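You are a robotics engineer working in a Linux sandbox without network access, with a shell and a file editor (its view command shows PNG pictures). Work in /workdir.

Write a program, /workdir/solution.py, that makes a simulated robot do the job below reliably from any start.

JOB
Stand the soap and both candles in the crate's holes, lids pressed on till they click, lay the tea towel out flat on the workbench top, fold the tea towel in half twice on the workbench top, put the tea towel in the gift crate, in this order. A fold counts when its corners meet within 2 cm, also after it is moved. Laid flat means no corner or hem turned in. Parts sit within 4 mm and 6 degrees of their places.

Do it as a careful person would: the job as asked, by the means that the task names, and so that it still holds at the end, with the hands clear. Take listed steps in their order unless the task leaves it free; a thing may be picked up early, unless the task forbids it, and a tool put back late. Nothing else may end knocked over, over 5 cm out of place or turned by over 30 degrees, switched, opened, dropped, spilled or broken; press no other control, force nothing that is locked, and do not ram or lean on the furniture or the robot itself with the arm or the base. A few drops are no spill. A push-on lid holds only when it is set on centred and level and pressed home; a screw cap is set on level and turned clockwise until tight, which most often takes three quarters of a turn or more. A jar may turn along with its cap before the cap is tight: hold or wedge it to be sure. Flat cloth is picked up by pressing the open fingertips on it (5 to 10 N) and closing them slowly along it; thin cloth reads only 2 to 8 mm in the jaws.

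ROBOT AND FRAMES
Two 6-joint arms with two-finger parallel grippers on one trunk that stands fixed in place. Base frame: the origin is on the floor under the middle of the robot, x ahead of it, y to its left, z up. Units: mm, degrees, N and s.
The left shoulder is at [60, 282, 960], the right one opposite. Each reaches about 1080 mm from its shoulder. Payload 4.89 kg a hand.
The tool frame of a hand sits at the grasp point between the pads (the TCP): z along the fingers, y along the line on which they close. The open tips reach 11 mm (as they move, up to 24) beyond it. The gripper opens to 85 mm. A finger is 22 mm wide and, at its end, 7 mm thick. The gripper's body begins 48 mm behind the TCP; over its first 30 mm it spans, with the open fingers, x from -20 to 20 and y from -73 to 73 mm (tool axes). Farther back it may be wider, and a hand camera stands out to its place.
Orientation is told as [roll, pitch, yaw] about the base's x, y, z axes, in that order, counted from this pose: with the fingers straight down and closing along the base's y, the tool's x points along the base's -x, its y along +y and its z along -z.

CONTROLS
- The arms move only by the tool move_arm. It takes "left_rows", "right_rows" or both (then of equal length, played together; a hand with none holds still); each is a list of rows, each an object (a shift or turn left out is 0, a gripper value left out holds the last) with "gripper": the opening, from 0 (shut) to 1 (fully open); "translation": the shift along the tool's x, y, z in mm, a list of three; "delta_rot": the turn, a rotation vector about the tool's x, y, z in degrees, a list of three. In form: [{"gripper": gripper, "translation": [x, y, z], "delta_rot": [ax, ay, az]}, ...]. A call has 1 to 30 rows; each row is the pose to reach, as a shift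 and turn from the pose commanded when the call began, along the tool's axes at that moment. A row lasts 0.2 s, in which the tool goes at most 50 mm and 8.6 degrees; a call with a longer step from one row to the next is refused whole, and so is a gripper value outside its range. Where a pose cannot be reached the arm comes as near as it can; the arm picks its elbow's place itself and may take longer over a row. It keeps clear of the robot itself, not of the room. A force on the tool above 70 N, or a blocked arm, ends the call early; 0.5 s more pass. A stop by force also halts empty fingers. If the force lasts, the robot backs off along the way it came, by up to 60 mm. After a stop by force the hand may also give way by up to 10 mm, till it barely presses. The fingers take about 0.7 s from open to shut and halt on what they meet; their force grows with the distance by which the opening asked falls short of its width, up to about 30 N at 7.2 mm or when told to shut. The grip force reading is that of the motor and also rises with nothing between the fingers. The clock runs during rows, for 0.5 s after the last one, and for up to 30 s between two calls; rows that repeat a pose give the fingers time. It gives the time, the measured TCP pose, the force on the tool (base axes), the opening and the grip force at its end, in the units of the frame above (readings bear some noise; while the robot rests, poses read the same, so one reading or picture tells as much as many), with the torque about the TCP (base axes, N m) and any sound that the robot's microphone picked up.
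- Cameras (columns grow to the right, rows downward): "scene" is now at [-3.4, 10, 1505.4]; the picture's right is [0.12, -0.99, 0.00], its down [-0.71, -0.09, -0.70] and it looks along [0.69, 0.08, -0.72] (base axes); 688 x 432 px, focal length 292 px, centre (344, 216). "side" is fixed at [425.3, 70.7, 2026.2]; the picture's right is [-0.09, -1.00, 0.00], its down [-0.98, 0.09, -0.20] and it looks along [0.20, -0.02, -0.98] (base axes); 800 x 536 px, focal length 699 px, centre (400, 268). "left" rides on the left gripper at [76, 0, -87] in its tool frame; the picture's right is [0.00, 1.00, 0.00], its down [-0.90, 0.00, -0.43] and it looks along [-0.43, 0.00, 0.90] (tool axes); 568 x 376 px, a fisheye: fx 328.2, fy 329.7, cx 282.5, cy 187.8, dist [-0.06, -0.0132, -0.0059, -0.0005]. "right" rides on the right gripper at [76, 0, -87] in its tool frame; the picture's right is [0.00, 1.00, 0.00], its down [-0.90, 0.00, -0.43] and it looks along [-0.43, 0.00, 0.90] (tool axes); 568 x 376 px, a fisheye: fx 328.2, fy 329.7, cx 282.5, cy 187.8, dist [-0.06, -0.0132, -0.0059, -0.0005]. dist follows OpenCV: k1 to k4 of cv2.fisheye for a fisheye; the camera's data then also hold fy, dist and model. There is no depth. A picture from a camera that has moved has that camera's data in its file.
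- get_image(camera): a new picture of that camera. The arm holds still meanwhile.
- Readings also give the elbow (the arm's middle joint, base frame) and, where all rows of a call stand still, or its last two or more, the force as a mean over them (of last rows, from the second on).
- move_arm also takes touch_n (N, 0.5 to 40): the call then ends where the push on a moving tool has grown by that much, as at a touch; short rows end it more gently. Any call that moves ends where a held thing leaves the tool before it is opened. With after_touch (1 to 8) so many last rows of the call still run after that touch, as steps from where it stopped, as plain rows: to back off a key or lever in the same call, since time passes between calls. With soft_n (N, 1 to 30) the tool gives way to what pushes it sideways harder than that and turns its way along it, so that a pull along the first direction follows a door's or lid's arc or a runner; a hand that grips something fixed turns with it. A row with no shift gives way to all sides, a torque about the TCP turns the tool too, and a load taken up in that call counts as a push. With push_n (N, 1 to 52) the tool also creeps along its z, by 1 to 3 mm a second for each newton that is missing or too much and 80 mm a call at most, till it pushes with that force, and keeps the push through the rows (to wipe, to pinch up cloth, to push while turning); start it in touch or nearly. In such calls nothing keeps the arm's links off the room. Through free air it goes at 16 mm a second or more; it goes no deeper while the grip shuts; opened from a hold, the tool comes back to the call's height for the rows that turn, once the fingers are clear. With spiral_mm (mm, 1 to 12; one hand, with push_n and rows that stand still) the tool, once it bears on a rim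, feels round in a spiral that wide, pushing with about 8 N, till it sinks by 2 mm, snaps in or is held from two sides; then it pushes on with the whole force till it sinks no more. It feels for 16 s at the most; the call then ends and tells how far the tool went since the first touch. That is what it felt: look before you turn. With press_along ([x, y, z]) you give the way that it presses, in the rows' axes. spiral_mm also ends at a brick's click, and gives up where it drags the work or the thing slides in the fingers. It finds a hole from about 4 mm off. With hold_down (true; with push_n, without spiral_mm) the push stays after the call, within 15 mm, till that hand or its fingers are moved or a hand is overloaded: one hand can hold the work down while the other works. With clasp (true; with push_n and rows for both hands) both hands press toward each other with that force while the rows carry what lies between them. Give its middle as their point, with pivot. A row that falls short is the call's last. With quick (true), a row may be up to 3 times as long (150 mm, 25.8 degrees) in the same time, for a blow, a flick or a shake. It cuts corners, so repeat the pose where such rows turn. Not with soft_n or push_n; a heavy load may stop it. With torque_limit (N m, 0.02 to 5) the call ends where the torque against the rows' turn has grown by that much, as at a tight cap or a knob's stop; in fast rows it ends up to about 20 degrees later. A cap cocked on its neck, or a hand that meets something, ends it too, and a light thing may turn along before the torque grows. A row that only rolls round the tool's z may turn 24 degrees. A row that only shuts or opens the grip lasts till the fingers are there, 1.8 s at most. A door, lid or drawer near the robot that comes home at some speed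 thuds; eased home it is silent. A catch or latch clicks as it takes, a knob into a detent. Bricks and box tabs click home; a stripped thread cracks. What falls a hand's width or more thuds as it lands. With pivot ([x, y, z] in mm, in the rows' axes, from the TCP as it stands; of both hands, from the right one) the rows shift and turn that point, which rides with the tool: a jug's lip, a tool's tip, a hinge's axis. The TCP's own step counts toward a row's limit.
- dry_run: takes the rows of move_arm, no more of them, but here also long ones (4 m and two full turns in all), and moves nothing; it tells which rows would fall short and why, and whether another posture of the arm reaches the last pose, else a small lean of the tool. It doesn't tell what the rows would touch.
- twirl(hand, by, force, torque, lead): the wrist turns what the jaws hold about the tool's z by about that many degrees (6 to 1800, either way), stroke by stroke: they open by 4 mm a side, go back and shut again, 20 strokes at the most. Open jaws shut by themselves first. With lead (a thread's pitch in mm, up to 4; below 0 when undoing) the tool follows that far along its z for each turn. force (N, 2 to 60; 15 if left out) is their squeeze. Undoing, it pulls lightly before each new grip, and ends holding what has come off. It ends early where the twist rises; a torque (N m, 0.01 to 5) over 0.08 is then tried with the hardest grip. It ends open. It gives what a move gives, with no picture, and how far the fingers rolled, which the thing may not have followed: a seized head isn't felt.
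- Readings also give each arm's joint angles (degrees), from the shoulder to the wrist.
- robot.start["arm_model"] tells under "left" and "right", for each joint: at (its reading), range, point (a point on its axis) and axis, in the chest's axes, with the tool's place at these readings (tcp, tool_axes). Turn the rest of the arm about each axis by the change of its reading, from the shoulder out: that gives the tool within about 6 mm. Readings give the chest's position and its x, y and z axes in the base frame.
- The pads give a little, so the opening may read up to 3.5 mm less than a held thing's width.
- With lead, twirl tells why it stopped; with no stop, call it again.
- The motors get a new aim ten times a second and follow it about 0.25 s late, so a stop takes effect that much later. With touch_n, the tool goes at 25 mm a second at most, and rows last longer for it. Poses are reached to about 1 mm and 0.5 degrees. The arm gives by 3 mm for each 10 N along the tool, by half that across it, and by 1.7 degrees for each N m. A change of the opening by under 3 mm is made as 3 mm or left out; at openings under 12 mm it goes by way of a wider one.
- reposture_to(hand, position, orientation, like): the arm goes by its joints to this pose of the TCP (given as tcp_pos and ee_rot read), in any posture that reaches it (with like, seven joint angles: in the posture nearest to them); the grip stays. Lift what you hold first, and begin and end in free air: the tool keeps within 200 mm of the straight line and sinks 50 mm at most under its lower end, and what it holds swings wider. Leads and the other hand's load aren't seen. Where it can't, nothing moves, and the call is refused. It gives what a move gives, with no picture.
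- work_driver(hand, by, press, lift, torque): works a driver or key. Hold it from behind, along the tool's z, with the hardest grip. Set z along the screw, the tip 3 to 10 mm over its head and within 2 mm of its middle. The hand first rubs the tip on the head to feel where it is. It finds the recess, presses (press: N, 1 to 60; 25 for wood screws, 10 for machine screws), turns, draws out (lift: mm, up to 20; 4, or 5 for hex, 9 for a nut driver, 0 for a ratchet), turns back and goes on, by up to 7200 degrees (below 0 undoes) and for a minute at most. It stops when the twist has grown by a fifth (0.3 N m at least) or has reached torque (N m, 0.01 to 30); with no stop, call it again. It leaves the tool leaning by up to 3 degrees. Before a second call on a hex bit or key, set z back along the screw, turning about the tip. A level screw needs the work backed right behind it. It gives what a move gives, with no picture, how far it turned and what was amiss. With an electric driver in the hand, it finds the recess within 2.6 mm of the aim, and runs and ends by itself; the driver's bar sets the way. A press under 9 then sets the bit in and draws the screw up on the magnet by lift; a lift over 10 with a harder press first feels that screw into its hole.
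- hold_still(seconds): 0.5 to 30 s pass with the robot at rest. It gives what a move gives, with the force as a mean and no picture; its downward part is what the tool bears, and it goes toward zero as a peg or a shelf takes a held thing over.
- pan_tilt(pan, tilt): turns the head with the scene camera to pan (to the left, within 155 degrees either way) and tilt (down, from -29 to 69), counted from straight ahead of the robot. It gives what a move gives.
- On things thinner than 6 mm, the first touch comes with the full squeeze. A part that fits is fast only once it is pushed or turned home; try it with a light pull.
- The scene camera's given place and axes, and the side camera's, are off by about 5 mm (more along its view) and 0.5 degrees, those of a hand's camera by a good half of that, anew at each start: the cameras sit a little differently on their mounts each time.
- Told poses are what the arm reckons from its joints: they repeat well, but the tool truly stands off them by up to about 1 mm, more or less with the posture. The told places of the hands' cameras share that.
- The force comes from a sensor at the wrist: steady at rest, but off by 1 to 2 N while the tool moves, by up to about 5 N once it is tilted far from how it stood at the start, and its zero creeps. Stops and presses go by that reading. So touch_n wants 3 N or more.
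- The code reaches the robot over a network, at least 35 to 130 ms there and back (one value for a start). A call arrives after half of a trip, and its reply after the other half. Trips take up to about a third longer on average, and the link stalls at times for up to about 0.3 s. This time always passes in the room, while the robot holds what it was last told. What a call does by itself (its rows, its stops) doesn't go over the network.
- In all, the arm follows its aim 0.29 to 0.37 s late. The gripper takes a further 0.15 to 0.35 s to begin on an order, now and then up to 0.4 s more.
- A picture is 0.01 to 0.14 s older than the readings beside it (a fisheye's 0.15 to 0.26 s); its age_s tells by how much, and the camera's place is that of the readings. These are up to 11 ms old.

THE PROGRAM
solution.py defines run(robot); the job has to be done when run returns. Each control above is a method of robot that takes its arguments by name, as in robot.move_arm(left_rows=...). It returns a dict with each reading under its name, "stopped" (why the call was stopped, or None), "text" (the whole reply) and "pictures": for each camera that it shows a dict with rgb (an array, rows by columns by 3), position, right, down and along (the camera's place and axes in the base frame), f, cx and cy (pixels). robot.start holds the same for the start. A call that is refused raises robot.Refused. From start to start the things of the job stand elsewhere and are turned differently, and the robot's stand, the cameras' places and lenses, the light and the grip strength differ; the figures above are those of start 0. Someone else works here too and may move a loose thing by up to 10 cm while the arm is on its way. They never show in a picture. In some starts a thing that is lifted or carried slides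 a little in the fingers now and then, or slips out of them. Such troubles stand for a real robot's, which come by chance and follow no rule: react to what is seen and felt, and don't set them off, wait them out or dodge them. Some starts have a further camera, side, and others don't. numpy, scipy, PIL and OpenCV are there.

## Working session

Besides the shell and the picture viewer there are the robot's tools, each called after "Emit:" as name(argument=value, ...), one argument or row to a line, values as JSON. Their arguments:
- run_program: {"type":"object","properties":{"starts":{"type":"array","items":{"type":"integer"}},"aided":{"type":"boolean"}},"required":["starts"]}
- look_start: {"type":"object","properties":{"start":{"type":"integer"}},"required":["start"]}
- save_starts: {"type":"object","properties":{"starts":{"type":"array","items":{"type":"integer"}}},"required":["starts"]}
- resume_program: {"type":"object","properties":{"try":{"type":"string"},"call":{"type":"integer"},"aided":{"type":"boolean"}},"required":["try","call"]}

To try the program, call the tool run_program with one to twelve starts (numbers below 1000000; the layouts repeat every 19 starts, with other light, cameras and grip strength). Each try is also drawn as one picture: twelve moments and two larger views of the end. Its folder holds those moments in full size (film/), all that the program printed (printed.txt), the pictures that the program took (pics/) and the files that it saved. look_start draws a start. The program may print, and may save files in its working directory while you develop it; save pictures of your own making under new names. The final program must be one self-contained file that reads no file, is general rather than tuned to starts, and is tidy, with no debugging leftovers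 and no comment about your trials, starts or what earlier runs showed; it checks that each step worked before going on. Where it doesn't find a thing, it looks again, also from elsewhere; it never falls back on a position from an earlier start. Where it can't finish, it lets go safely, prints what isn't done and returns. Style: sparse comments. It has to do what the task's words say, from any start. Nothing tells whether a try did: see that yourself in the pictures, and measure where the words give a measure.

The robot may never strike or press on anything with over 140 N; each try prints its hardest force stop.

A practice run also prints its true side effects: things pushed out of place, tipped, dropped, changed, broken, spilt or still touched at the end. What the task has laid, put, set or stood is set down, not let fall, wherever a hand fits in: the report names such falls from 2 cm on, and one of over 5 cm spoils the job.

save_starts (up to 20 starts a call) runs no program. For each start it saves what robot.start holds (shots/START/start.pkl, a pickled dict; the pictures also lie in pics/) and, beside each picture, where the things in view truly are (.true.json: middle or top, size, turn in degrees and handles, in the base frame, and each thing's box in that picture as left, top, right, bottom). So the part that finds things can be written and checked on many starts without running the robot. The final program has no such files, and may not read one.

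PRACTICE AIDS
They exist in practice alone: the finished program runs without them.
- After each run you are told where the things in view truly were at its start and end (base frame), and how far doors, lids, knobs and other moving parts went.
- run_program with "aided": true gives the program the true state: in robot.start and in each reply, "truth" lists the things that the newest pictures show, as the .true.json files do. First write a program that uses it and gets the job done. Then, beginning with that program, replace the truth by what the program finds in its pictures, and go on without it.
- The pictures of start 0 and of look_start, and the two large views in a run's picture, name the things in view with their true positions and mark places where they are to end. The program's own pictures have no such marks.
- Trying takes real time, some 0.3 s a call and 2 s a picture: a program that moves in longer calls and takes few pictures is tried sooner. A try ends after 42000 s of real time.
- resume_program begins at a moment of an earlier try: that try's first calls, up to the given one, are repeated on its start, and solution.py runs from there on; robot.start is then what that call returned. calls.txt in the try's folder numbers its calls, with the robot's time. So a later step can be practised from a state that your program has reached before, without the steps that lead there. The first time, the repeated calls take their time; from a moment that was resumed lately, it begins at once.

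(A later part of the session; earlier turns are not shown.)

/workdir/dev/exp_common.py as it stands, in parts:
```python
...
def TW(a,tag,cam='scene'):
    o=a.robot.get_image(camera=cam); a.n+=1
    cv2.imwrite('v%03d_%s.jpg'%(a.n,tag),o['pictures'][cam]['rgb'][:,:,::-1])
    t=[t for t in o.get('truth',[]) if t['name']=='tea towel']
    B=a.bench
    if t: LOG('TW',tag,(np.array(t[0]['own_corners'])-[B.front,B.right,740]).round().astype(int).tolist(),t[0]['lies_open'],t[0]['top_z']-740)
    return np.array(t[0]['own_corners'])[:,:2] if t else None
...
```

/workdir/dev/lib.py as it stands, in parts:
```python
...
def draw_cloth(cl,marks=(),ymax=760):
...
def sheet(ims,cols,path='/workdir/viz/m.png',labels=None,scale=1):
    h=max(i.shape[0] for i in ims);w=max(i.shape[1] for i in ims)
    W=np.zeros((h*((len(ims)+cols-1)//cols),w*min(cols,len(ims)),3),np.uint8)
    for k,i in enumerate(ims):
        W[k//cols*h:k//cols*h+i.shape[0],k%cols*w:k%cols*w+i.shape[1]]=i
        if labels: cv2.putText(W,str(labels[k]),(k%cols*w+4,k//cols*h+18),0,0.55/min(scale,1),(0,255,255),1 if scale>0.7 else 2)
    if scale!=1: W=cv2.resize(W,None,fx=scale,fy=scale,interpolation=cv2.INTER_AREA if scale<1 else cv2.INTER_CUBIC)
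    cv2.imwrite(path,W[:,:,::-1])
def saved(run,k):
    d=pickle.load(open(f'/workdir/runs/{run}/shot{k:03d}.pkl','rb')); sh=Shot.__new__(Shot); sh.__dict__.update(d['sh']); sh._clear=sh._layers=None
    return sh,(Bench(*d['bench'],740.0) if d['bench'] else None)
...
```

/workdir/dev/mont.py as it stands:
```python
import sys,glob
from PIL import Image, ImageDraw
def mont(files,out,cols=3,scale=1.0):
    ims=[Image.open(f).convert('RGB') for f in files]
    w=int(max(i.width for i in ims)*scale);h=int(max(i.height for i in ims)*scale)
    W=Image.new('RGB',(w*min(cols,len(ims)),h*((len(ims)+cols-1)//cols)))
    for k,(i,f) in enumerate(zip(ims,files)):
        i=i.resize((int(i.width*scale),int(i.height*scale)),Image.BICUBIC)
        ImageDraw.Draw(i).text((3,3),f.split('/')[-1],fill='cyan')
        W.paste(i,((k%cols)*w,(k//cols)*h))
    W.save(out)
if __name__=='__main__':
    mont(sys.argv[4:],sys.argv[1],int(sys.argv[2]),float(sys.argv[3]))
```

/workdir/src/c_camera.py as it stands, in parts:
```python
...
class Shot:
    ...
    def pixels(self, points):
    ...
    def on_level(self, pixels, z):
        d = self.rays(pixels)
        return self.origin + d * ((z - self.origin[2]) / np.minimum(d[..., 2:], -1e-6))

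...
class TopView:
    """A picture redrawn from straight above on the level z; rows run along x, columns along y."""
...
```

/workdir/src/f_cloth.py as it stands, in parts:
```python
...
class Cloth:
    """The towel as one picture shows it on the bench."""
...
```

View /workdir/viz/m.png

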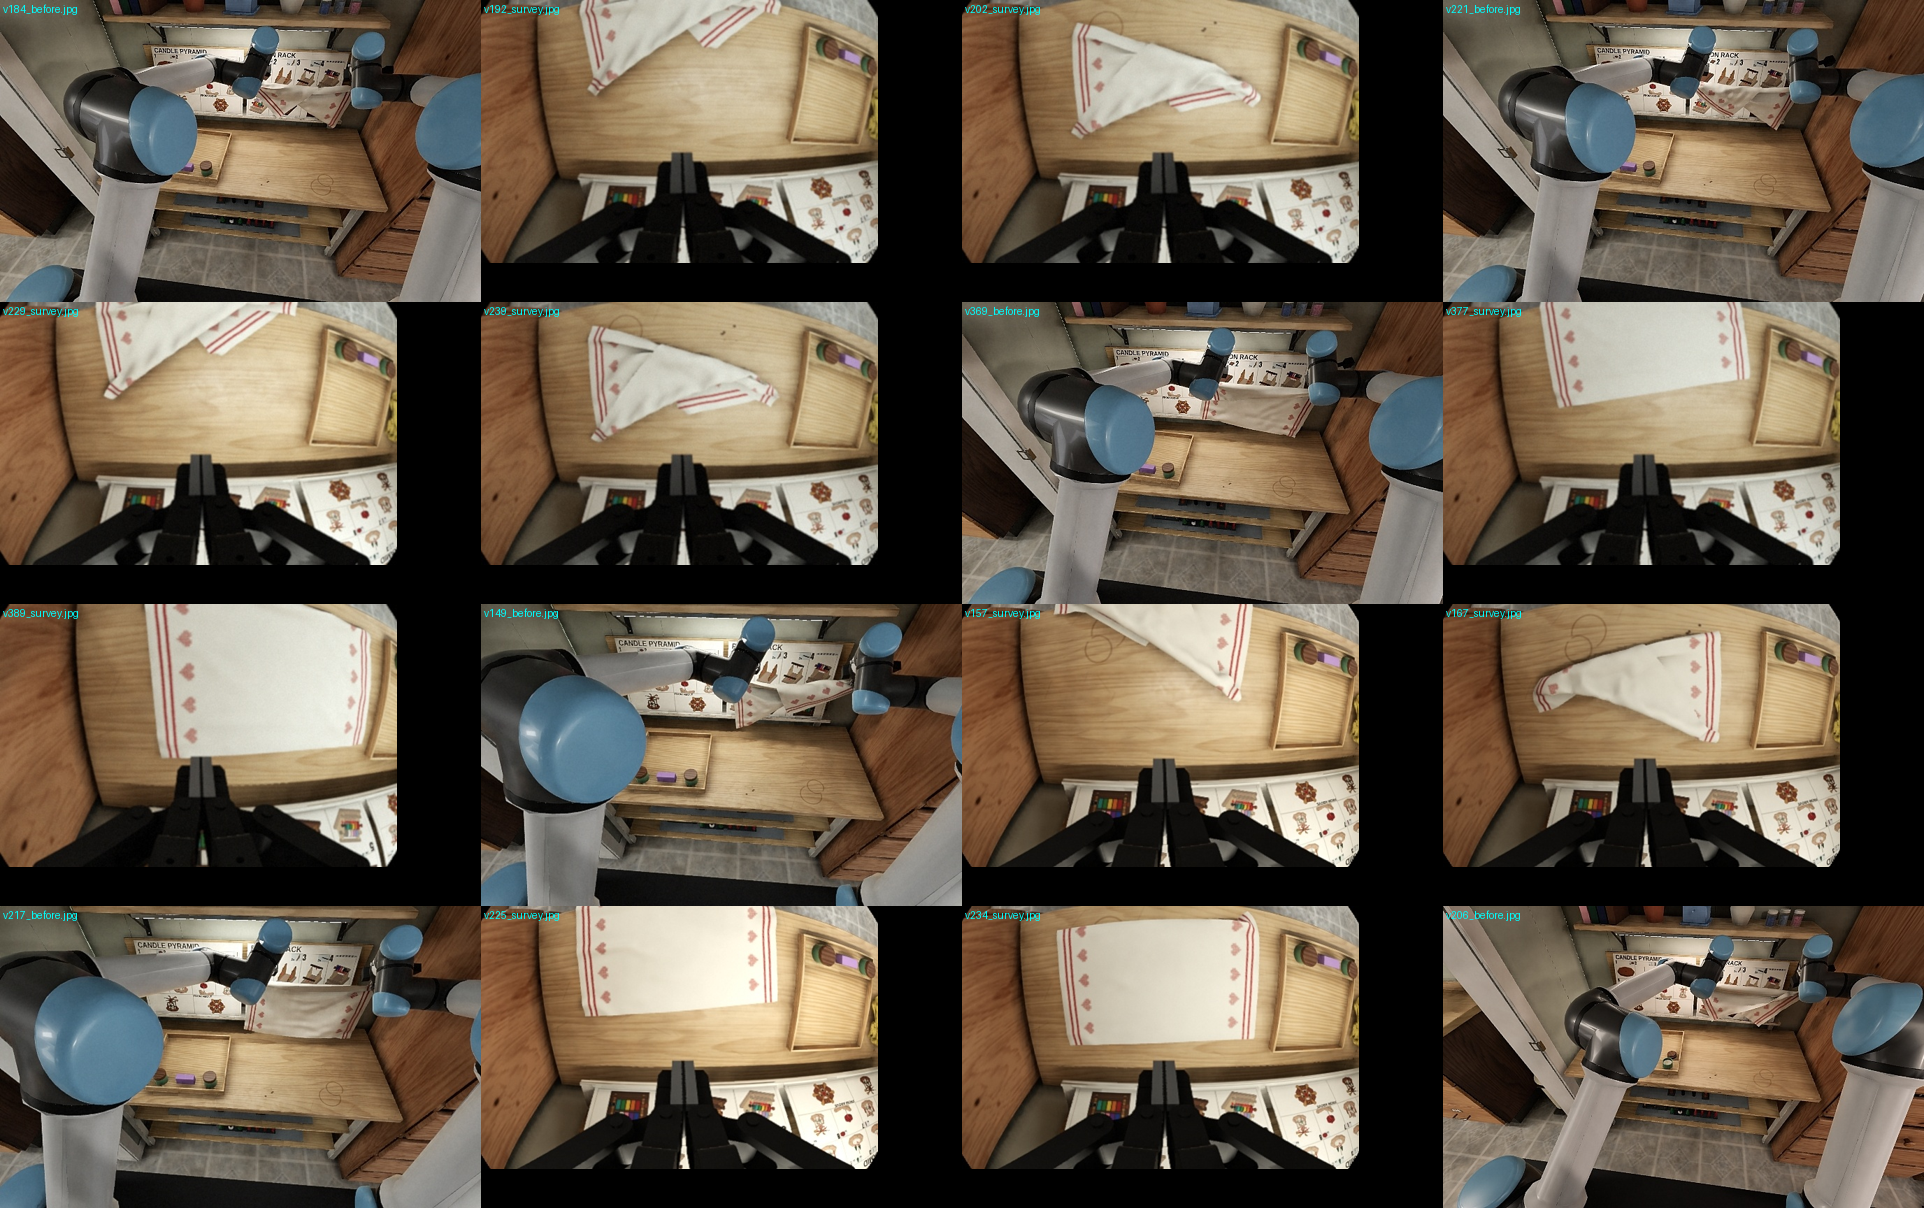

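```bash
cd /workdir && cat dev/lib.py; ls runs/031_start7/shot*.pkl | tr '\n' ' ' | sed 's/runs\/031_start7\/shot//g; s/.pkl//g'
```

```text
import glob,json,pickle,sys,os
sys.path.insert(0,'/workdir/dev')
exec(''.join(open(f).read() for f in sorted(glob.glob('/workdir/src/[a-z]_*.py'))))
from room import things
def rot_of(r): return Rotation.from_euler('xyz',r,degrees=True).as_matrix()@FINGERS_DOWN
def start_shot(s,cam):
    st=pickle.load(open(f'/workdir/shots/{s}/start.pkl','rb'))
    poses={h:(np.array(st[h+'_tcp_pos']),rot_of(st[h+'_ee_rot'])) for h in HANDS}
    return Shot(st['pictures'][cam],poses,{h:st[h+'_finger_gap'] for h in HANDS},cam if cam in HANDS else None)
def true_bench(s):
    b=[t for t in things(s%19) if t['name']=='workbench top'][0]['top']
    return Bench(b[0]-229.5,b[1]-590,740.0)
def file_shot(path,gap=85):
    c=json.load(open(path.replace('.png','.json'))); c['rgb']=cv2.imread(path)[:,:,::-1].copy()
    cam=path.split('_')[-1][:-4]
    if cam not in HANDS: return Shot(c)
    A=np.column_stack([c[k] for k in('right','down','along')]); M=np.array([[0,1,0],[-.9025,0,-.4307],[-.4307,0,.9025]]).T
    R=A@M.T; p=np.array(c['position'])-R@[76,0,-87]
    return Shot(c,{cam:(p,R)},{cam:gap},cam)
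def draw_cloth(cl,marks=(),ymax=760):
    v=cl.view; im=v.rgb.clip(0,255).astype(np.uint8).copy(); im[~cl.seen]//=2
    f=lambda p:tuple(int(round(t)) for t in ((np.array(p[:2])-v.low)/v.step)[::-1])
    if cl.found:
        for p,r in zip(cl.outline[::2],cl.real[::2]): cv2.circle(im,f(p),0,(0,160,0) if r else (255,0,255))
        for c in cl.corners:
            cv2.circle(im,f(c.tip),5,(0,0,255) if c.true else (255,255,0),1)
            if c.true:
                cv2.line(im,f(c.tip),f(c.tip+c.hem*c.hem_run),(255,0,0)); cv2.line(im,f(c.tip),f(c.tip+c.edge*c.edge_run),(0,0,255))
    for m in marks: cv2.drawMarker(im,f(m),(0,255,255),0,8)
    return np.ascontiguousarray(im[:,:ymax][::-1,::-1])
def sheet(ims,cols,path='/workdir/viz/m.png',labels=None,scale=1):
    h=max(i.shape[0] for i in ims);w=max(i.shape[1] for i in ims)
    W=np.zeros((h*((len(ims)+cols-1)//cols),w*min(cols,len(ims)),3),np.uint8)
    for k,i in enumerate(ims):
        W[k//cols*h:k//cols*h+i.shape[0],k%cols*w:k%cols*w+i.shape[1]]=i
        if labels: cv2.putText(W,str(labels[k]),(k%cols*w+4,k//cols*h+18),0,0.55/min(scale,1),(0,255,255),1 if scale>0.7 else 2)
    if scale!=1: W=cv2.resize(W,None,fx=scale,fy=scale,interpolation=cv2.INTER_AREA if scale<1 else cv2.INTER_CUBIC)
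    cv2.imwrite(path,W[:,:,::-1])
def saved(run,k):
    d=pickle.load(open(f'/workdir/runs/{run}/shot{k:03d}.pkl','rb')); sh=Shot.__new__(Shot); sh.__dict__.update(d['sh']); sh._clear=sh._layers=None
    return sh,(Bench(*d['bench'],740.0) if d['bench'] else None)
def true_crate(s):
    c=[t for t in things(s%19) if t['name']=='gift crate' and 'centre' in t][0]; return Crate(c['centre'][:2],c['yaw'])
001 004 007 009 011 013 016 018 022 027 029 033 038 040 044 051 053 057 067 069 073 083 085 087 089 097 100 103 110 117 119 129 135 137 156 166 169 175 182 184 186 197 203 205 224 233 236 238 246 249 251 255 257 277 286 289 292 301 304 307 309 313 333 342 345 347 354 361 363 380 383 390 400 402 404 406 413 420 422 434 440 447 450 452 456 467 473 475 494 503 506 509 518 521 524 527 534 538 545 547 557 563 565 567 586 595 598 601 603 607 609 619 622 625 628 632 652 661 664 667 669 673 675 685 688 691 695 698 701 704 708 716 
```

```bash
cd /workdir && cat > dev/tv.py <<'E'
from lib import *
import re
# tv.py cols scale run:k,k -> top view of the shot just before call k, with the outline and the true corners
ims=[];L=[]
for a in sys.argv[3:]:
    run,ks=a.split(':')
    have=sorted(int(f[-7:-4]) for f in glob.glob(f'/workdir/runs/{run}/shot*.pkl'))
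    log=open(f'/workdir/runs/{run}/log.txt').read()
    for k in ks.split(','):
        k=int(k); j=max(h for h in have if h<=k)
        sh,B=saved(run,j)
        m=re.search(r' c%d TW \w+ (\[\[.*\]\])'%k,log)
        marks=[np.array(c[:2])+[B.front,B.right] for c in eval(m.group(1))] if m else []
        ims+= [draw_cloth(Cloth(sh,B),marks)[-410:,-680:]]; L+=[run[4:]+' %d'%j]
sheet(ims,int(sys.argv[1]),labels=L,scale=float(sys.argv[2]))
E
python3 dev/tv.py 3 0.95 031_start7:234,305,343,525,599,665 031_start10:162,291,408,515,595 031_start3:393
```

```text
(no output)
```

View /workdir/viz/m.png

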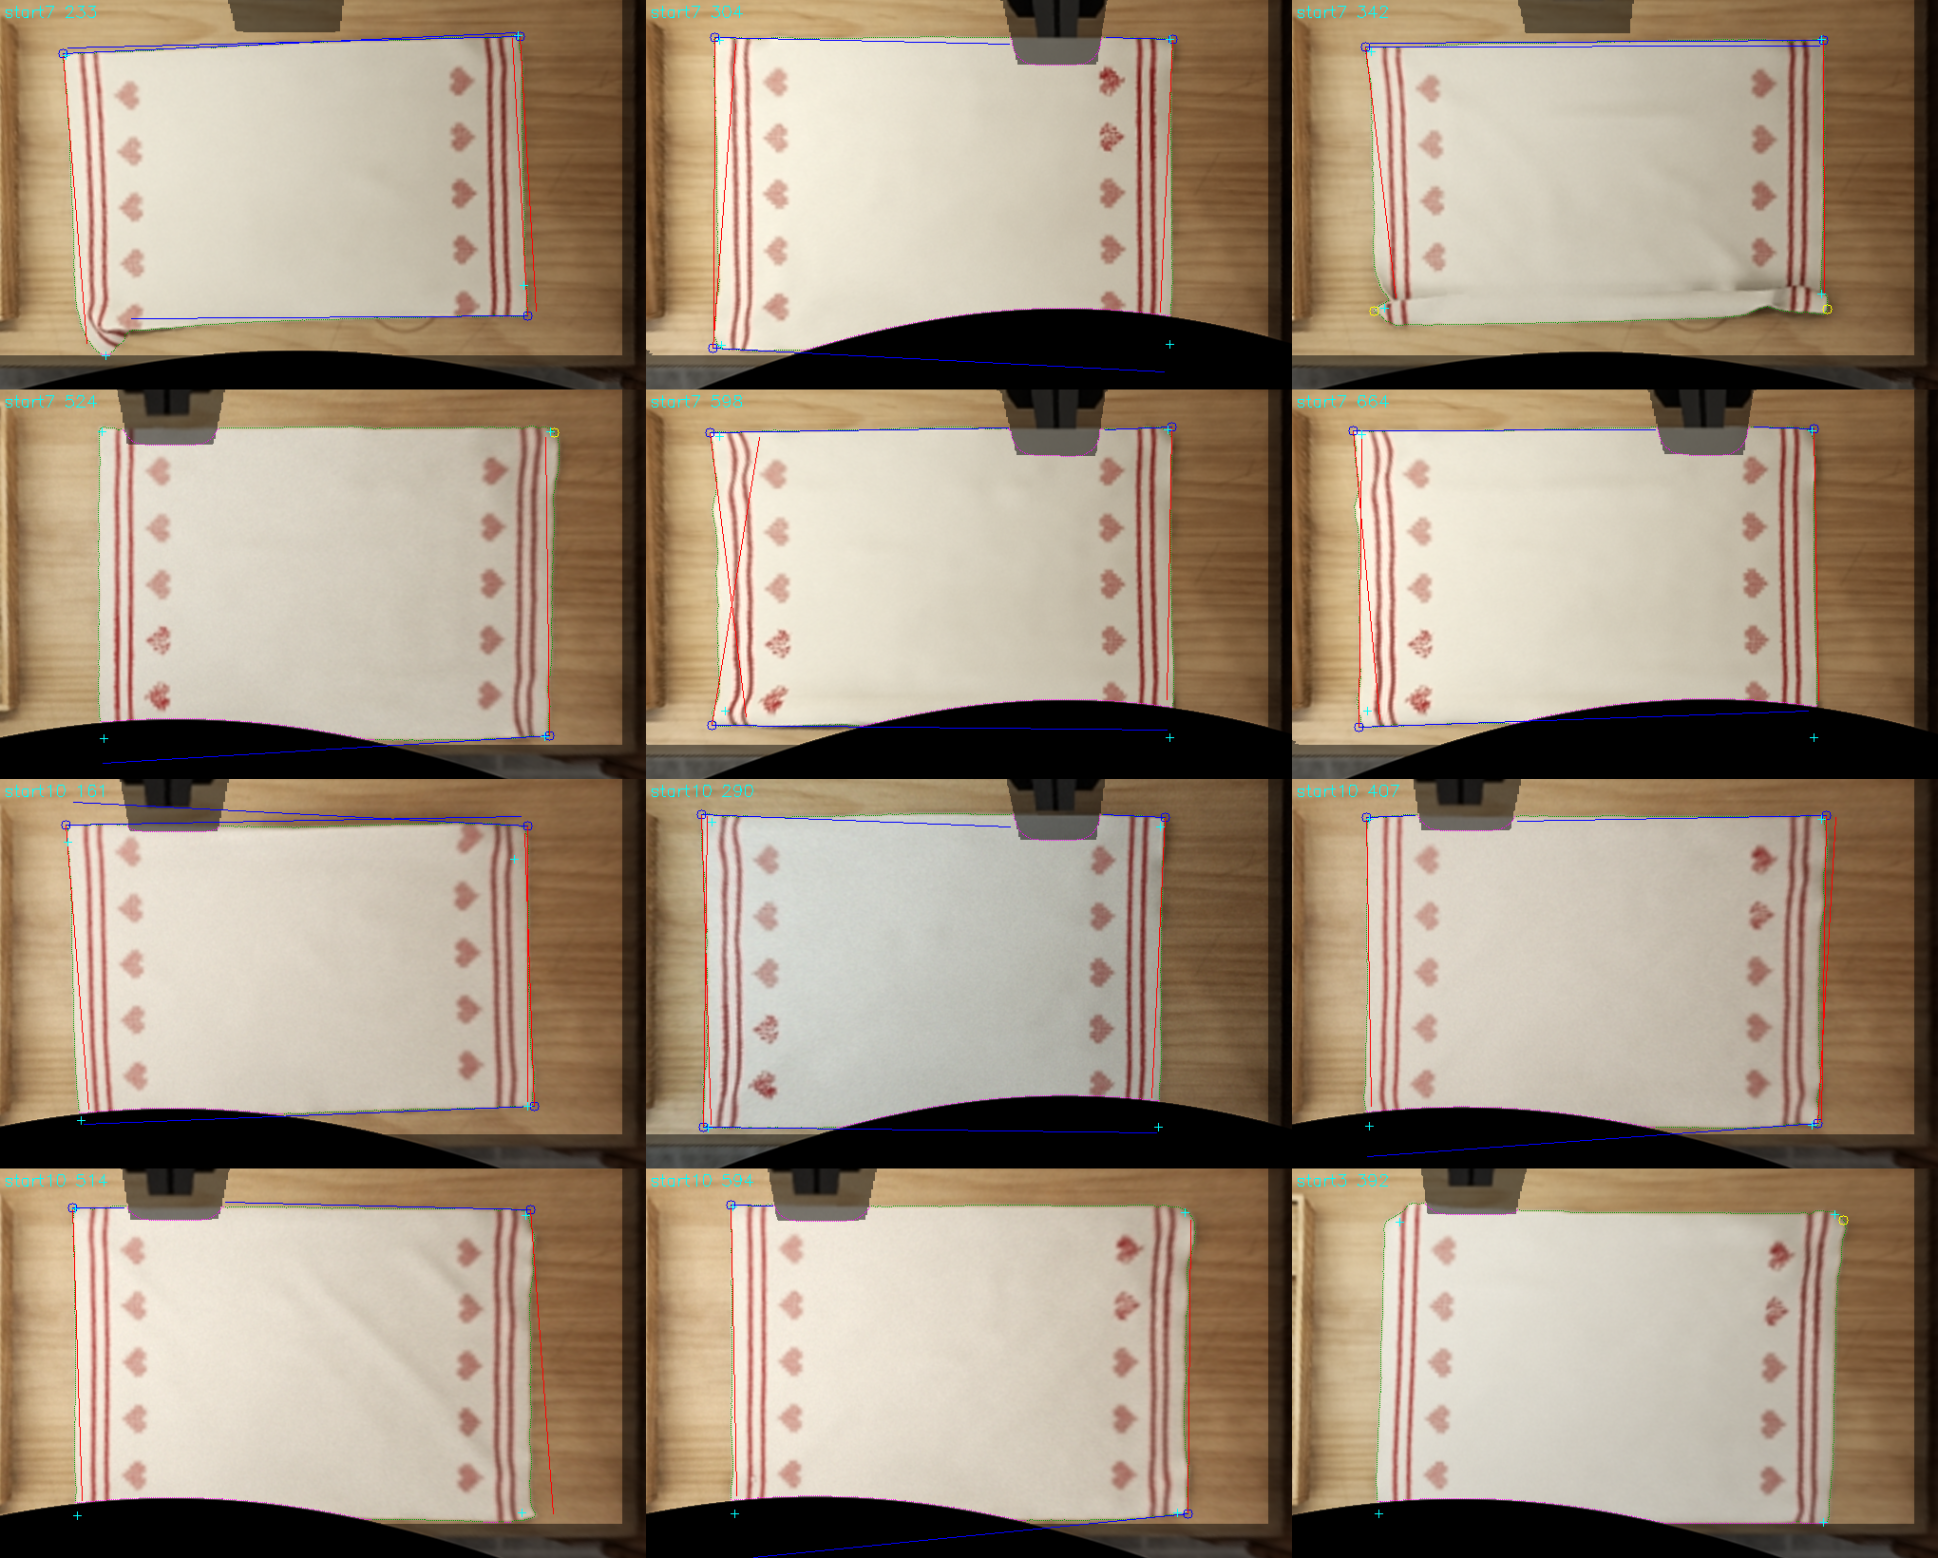

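```bash
cd /workdir && grep -h -H "apex" runs/031_start*/log.txt | sed 's/runs\/031_//; s/\/log.txt:[0-9]*//' | cut -c1-60; cat > dev/raw.py <<'E'
from lib import *
# raw.py cols scale run:k,k -> the raw shots at or just before call k
ims=[];L=[]
for a in sys.argv[3:]:
    run,ks=a.split(':')
    have=sorted(int(f[-7:-4]) for f in glob.glob(f'/workdir/runs/{run}/shot*.pkl'))
    for k in ks.split(','):
        j=max(h for h in have if h<=int(k)); ims.append(saved(run,j)[0].rgb); L.append(run[4:]+' %d'%j)
sheet(ims,int(sys.argv[1]),labels=L,scale=float(sys.argv[2]))
E
python3 dev/raw.py 3 1.1 031_start4:168,310,355 031_start7:135,203,473 031_start11:190 031_start3:185,265 031_start10:125,354 031_start6:153
```

```text
start1 c175 apex right [([30.0, -6.0], True)]
start10 c125 apex right [([-11.0, 0.0], True)]
start10 c354 apex right [([32.0, 0.0], True)]
start11 c190 apex right [([15.0, 28.0], True)]
start3 c185 apex right [([-26.0, 11.0], False)]
start3 c265 apex right []
start3 c356 apex right [([-11.0, 7.0], True)]
start4 c124 apex left [([1.0, -17.0], True)]
start4 c168 apex right [([20.0, 18.0], True)]
start4 c310 apex right []
start4 c355 apex right [([-31.0, -34.0], True)]
start6 c153 apex right [([19.0, -13.0], True)]
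start7 c135 apex left [([5.0, -4.0], True)]
start7 c203 apex right [([12.0, 7.0], True)]
start7 c440 apex right []
start7 c473 apex left [([14.0, 8.0], True)]
start7 c563 apex left [([43.0, 52.0], True)]
```

View /workdir/viz/m.png

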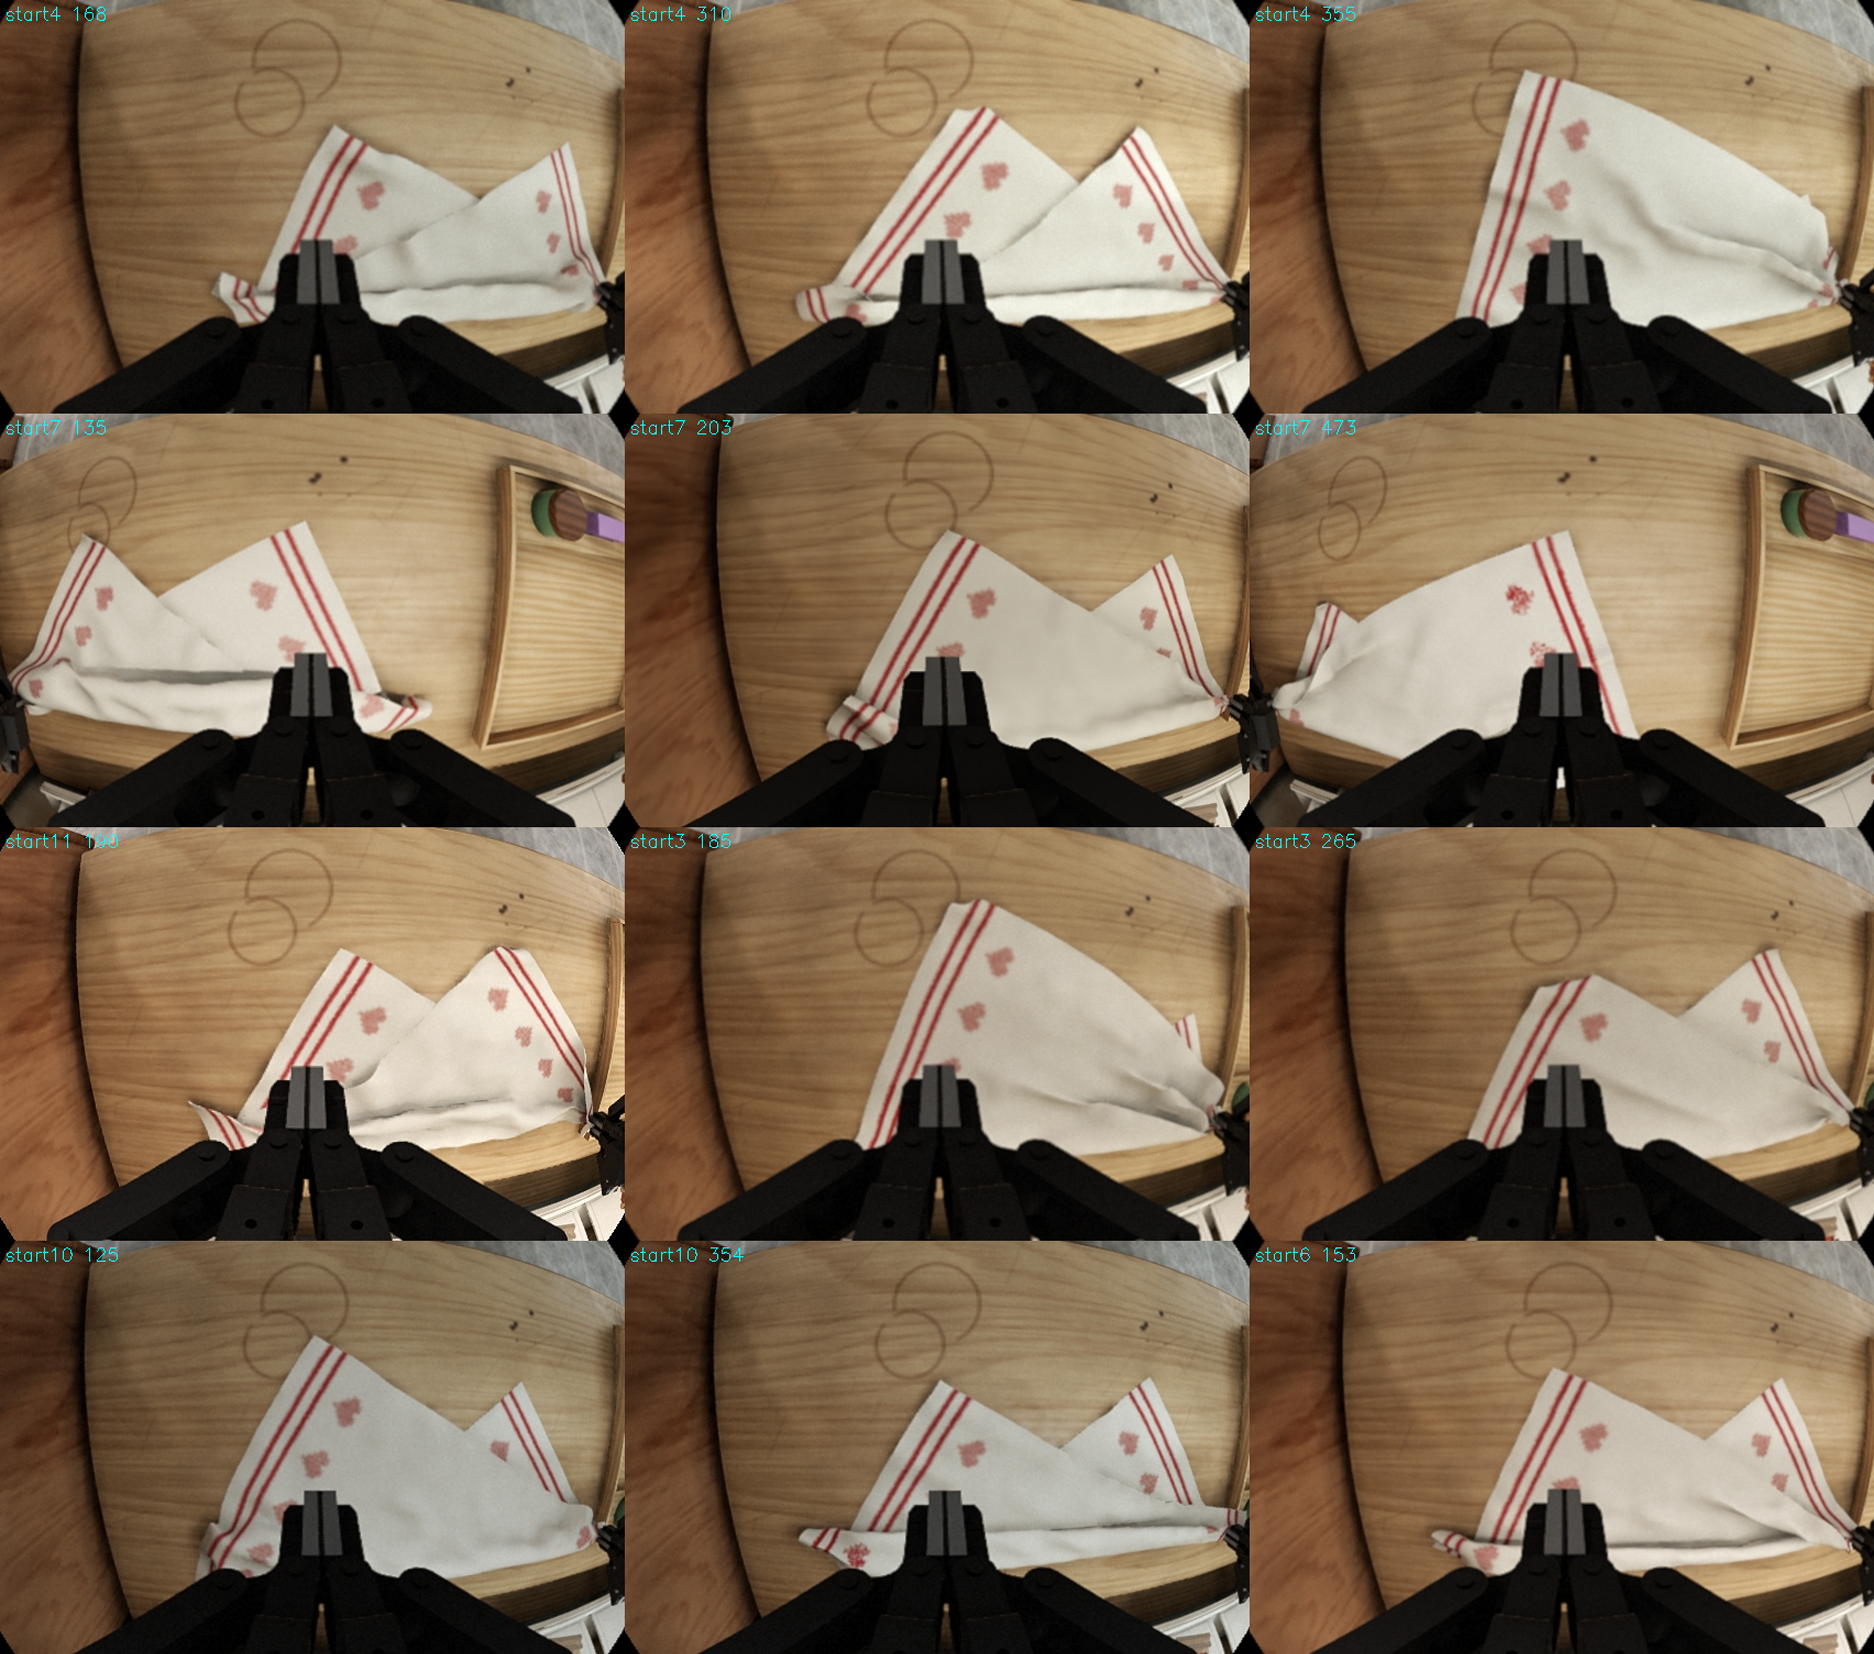

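```bash
cd /workdir && for s in 1 3 4 5 6 7 8 9 10 11 0; do grep -B1 " pinched [lr]" runs/031_start$s/log.txt | grep -v "^--" | paste - - | awk -v s=$s '{printf "s%s %s %s %s%s %s w%s t%s -> %s\n", s,$2,$4,$5,$6,$7,$8,$9,$NF}'; done | sed 's/\.0 / /g' | awk '$NF<2.2' | column -c 200; echo; grep -h -c " pinched [lr]" runs/031_start*/log.txt | paste -sd+ | bc; python3 dev/raw.py 4 0.85 031_start0:192 031_start3:116,165 031_start9:132 031_start4:104,335,501 031_start11:170,238 031_start6:238 031_start5:190 031_start10:203
```

```text
bash: column: command not found
bash: bc: command not found
```

View /workdir/viz/m.png

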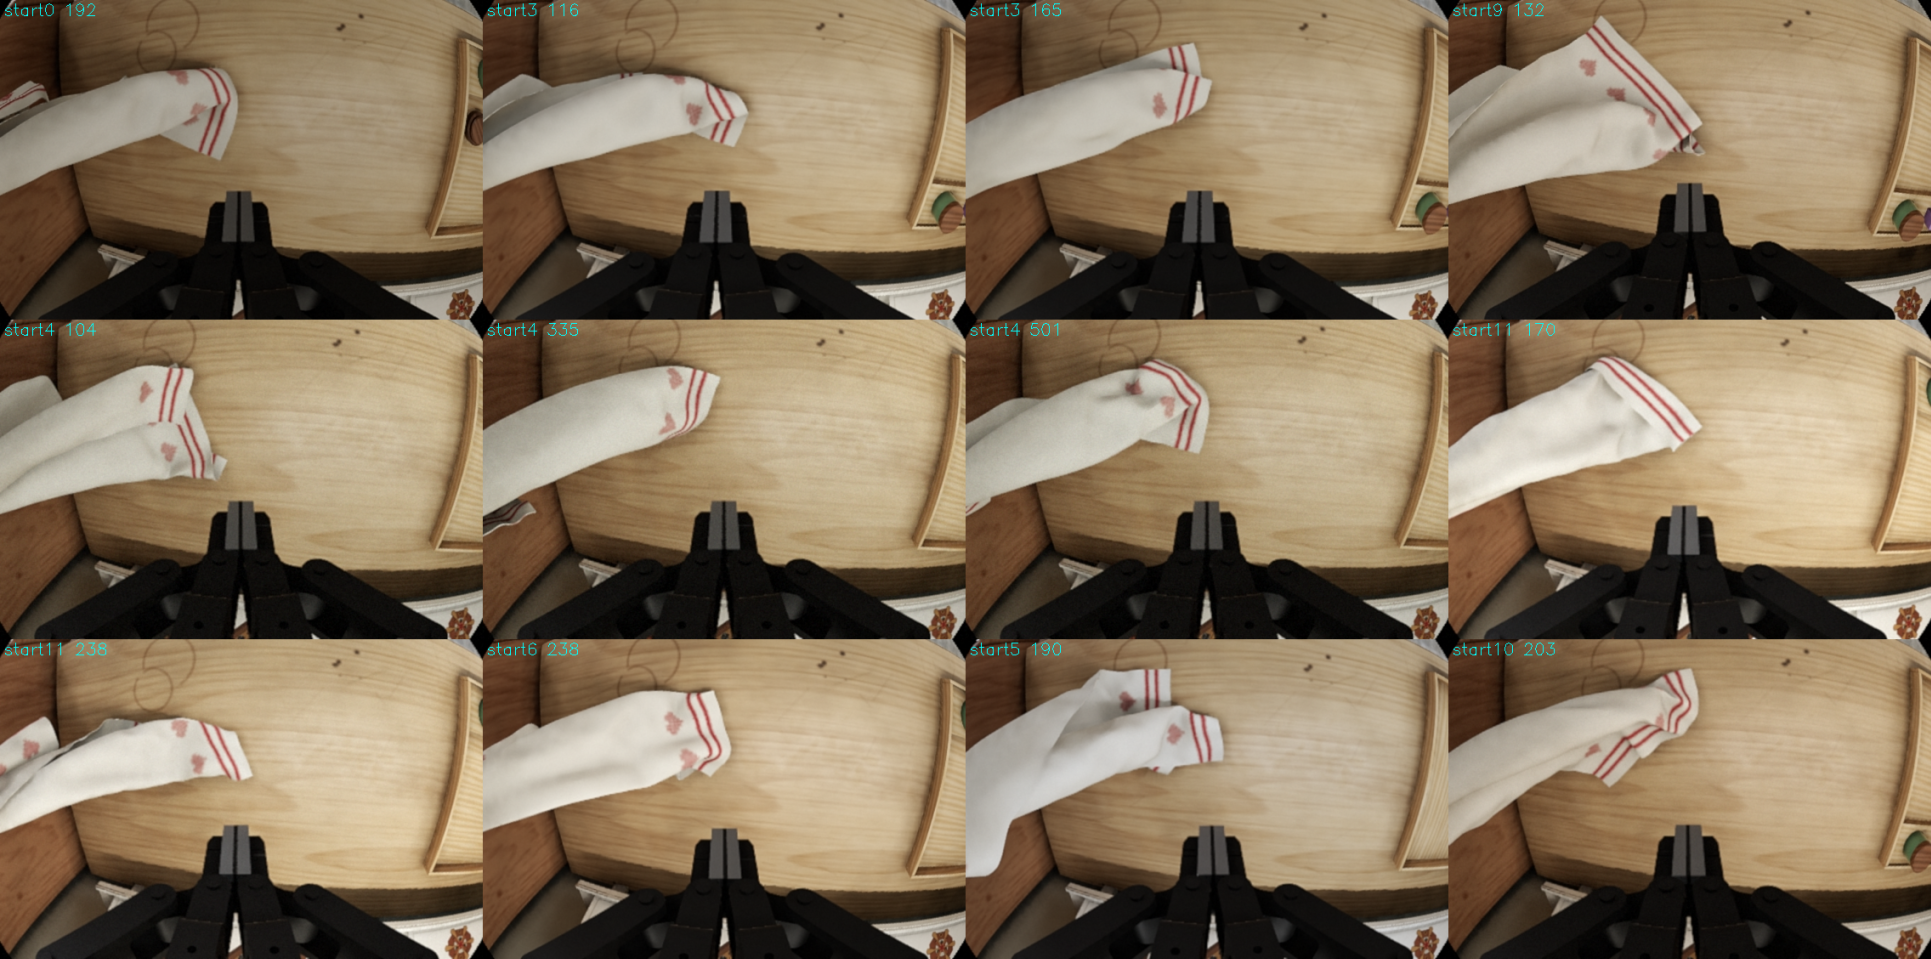

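```bash
cd /workdir && python3 - <<'E'
import glob,re
n=0
for f in sorted(glob.glob('runs/031_start*/log.txt')):
    L=open(f).read().splitlines()
    for i,l in enumerate(L):
        if re.search(r' pinched (left|right)',l):
            n+=1
            slip=any('slipped' in m for m in L[i+1:i+3])
            if float(l.split()[-1])<1.9 or slip: print(f[9:-8],L[i-1][:90],'|',l.split()[-1],'|',[m[:40] for m in L[i+1:i+3]][0])
print(n)
E
python3 dev/raw.py 4 0.85 031_start7:301,509,521,595 031_start3:386,389,392 031_start5:138 031_start2:98,100,102 031_start0:76; ls runs/031_start2/*.pkl | tail -8
```

```text
start1 271 c131 take right [75.9, 71.3] True 55.0 0 [[-1.0, 0.0]] | 0.0 | 280 c133 TROUBLE the towel slipped out
start10 399 c170 take left [330.7, 589.8] True 55.0 0 [] | 1.9 | 414 c175 TROUBLE the towel slipped out
start10 728 c299 take left [341.8, 601.4] True 55.0 0 [] | 6.8 | 746 c304 TROUBLE the towel slipped out
start10 822 c338 take left [152.0, 345.3] True 42.0 0 [] | 1.6 | 846 c344 span 555.7 True [[-0.0, -4.0, -
start10 1002 c418 take left [341.8, 568.0] True 55.0 0 [[1.0, -1.0]] | 0.0 | 1009 c420 TROUBLE the towel slipped out
start10 1229 c519 take right [328.8, 107.2] True 55.0 0 [[-0.0, 0.0]] | 0.0 | 1236 c521 TROUBLE the towel slipped out
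start5 344 c166 take right [121.9, 458.1] True 42.0 0 [[-1.0, -0.0]] | 0.0 | 352 c168 TROUBLE the towel slipped out
start5 651 c283 take left [340.6, 515.6] True 55.0 0 [] | 0.0 | 658 c285 TROUBLE the towel slipped out
start6 451 c203 take left [336.4, 563.2] True 55.0 0 [[0.0, 1.0]] | 6.5 | 469 c208 TROUBLE the towel slipped out
start7 554 c238 take right [341.9, 115.9] True 55.0 0 [[-0.0, 0.0]] | 0.0 | 560 c240 TROUBLE the towel slipped out
start7 796 c347 take right [52.1, 560.8] True 42.0 0 [] | 1.2 | 819 c355 TW hang [[171, 358, 142], [152,
start7 842 c363 take left [194.8, 377.0] False 55.0 0 [] | 5.2 | 866 c369 span 534.8 True [[1.0, -0.0, 0.
start7 1456 c609 take left [336.8, 572.3] True 55.0 0 [[-0.0, 2.0]] | 0.0 | 1463 c611 TROUBLE the towel slipped out
start7 1612 c675 take left [339.7, 570.8] True 55.0 0 [[-0.0, 1.0]] | 0.0 | 1618 c677 TROUBLE the towel slipped out
start8 215 c115 take right [93.0, 54.9] True 42.0 0 [[-0.0, -1.0]] | 0.0 | 221 c117 TROUBLE the towel slipped out
120
runs/031_start2/shot088.pkl
runs/031_start2/shot090.pkl
runs/031_start2/shot099.pkl
runs/031_start2/shot101.pkl
runs/031_start2/shot103.pkl
runs/031_start2/shot106.pkl
runs/031_start2/shot108.pkl
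runs/031_start2/shot110.pkl
```

View /workdir/viz/m.png

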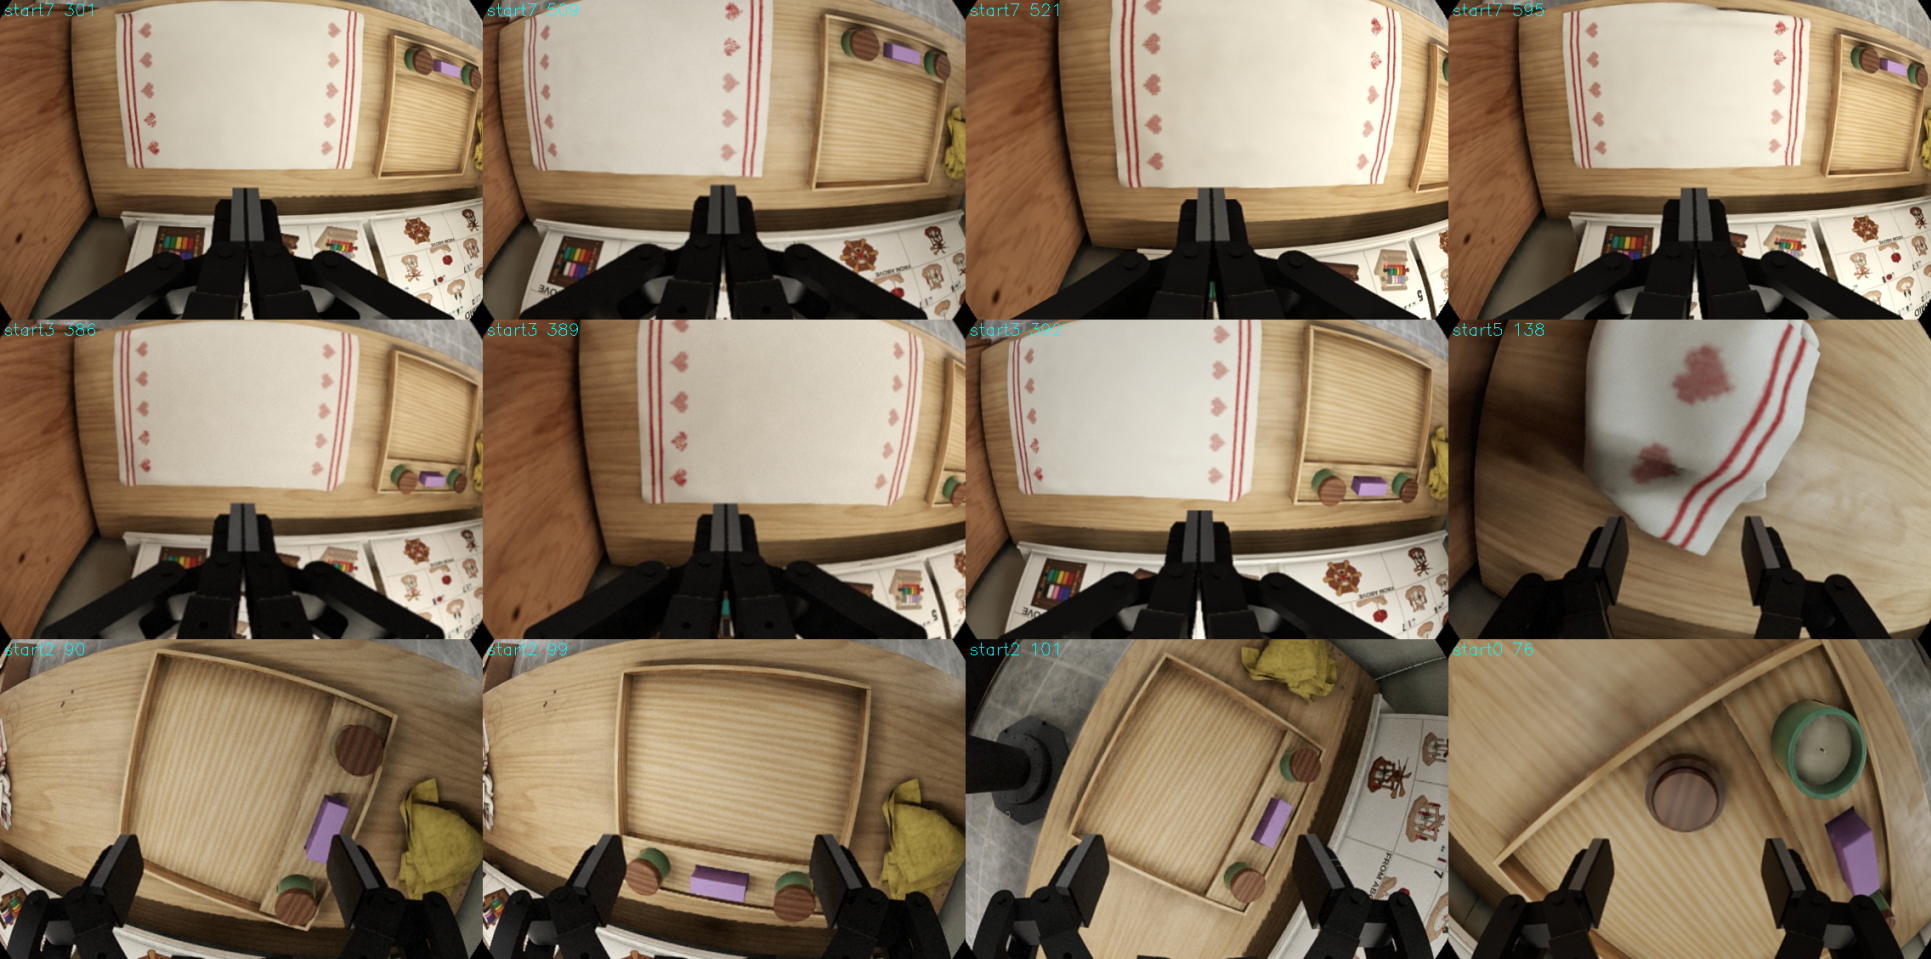

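```bash
cd /workdir && cat > dev/zoom.py <<'E'
from lib import *
import re
# zoom.py cols step size run:k,k -> top view round the cloth, with true corners
ims=[];L=[];step=float(sys.argv[2]);S=float(sys.argv[3])
for a in sys.argv[4:]:
    run,ks=a.split(':')
    have=sorted(int(f[-7:-4]) for f in glob.glob(f'/workdir/runs/{run}/shot*.pkl'))
    log=open(f'/workdir/runs/{run}/log.txt').read()
    for k in ks.split(','):
        k=int(k); j=max(h for h in have if h<=k)
        sh,B=saved(run,j)
        m=re.search(r' c%d TW \w+ (\[\[.*\]\])'%k,log)
        marks=np.array(eval(m.group(1)))+[B.front,B.right,740]
        mid=marks[:,:2].mean(0)+[-S/6,S/4]
        v=TopView(sh,mid-S/2,mid+S/2,745,step); im=v.rgb.clip(0,255).astype(np.uint8).copy()
        for i,c in enumerate(marks):
            q=(sh.on_level(sh.pixels(c),745)[:2]-v.low)/step; cv2.drawMarker(im,(int(q[1]),int(q[0])),[(255,0,0),(0,160,0),(0,0,255),(0,200,200)][i],0,7)
        ims.append(np.ascontiguousarray(im[::-1,::-1])); L+=[run[4:]+' %d'%j]
sheet(ims,int(sys.argv[1]),labels=L)
E
python3 dev/zoom.py 3 0.7 420 031_start5:380,401 031_start6:306,328,353; python3 dev/mont.py viz/n.png 3 1 runs/031_start5/v{388,391,393,395}* runs/031_start6/v{320,322}*
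```

```text
(no output)
```

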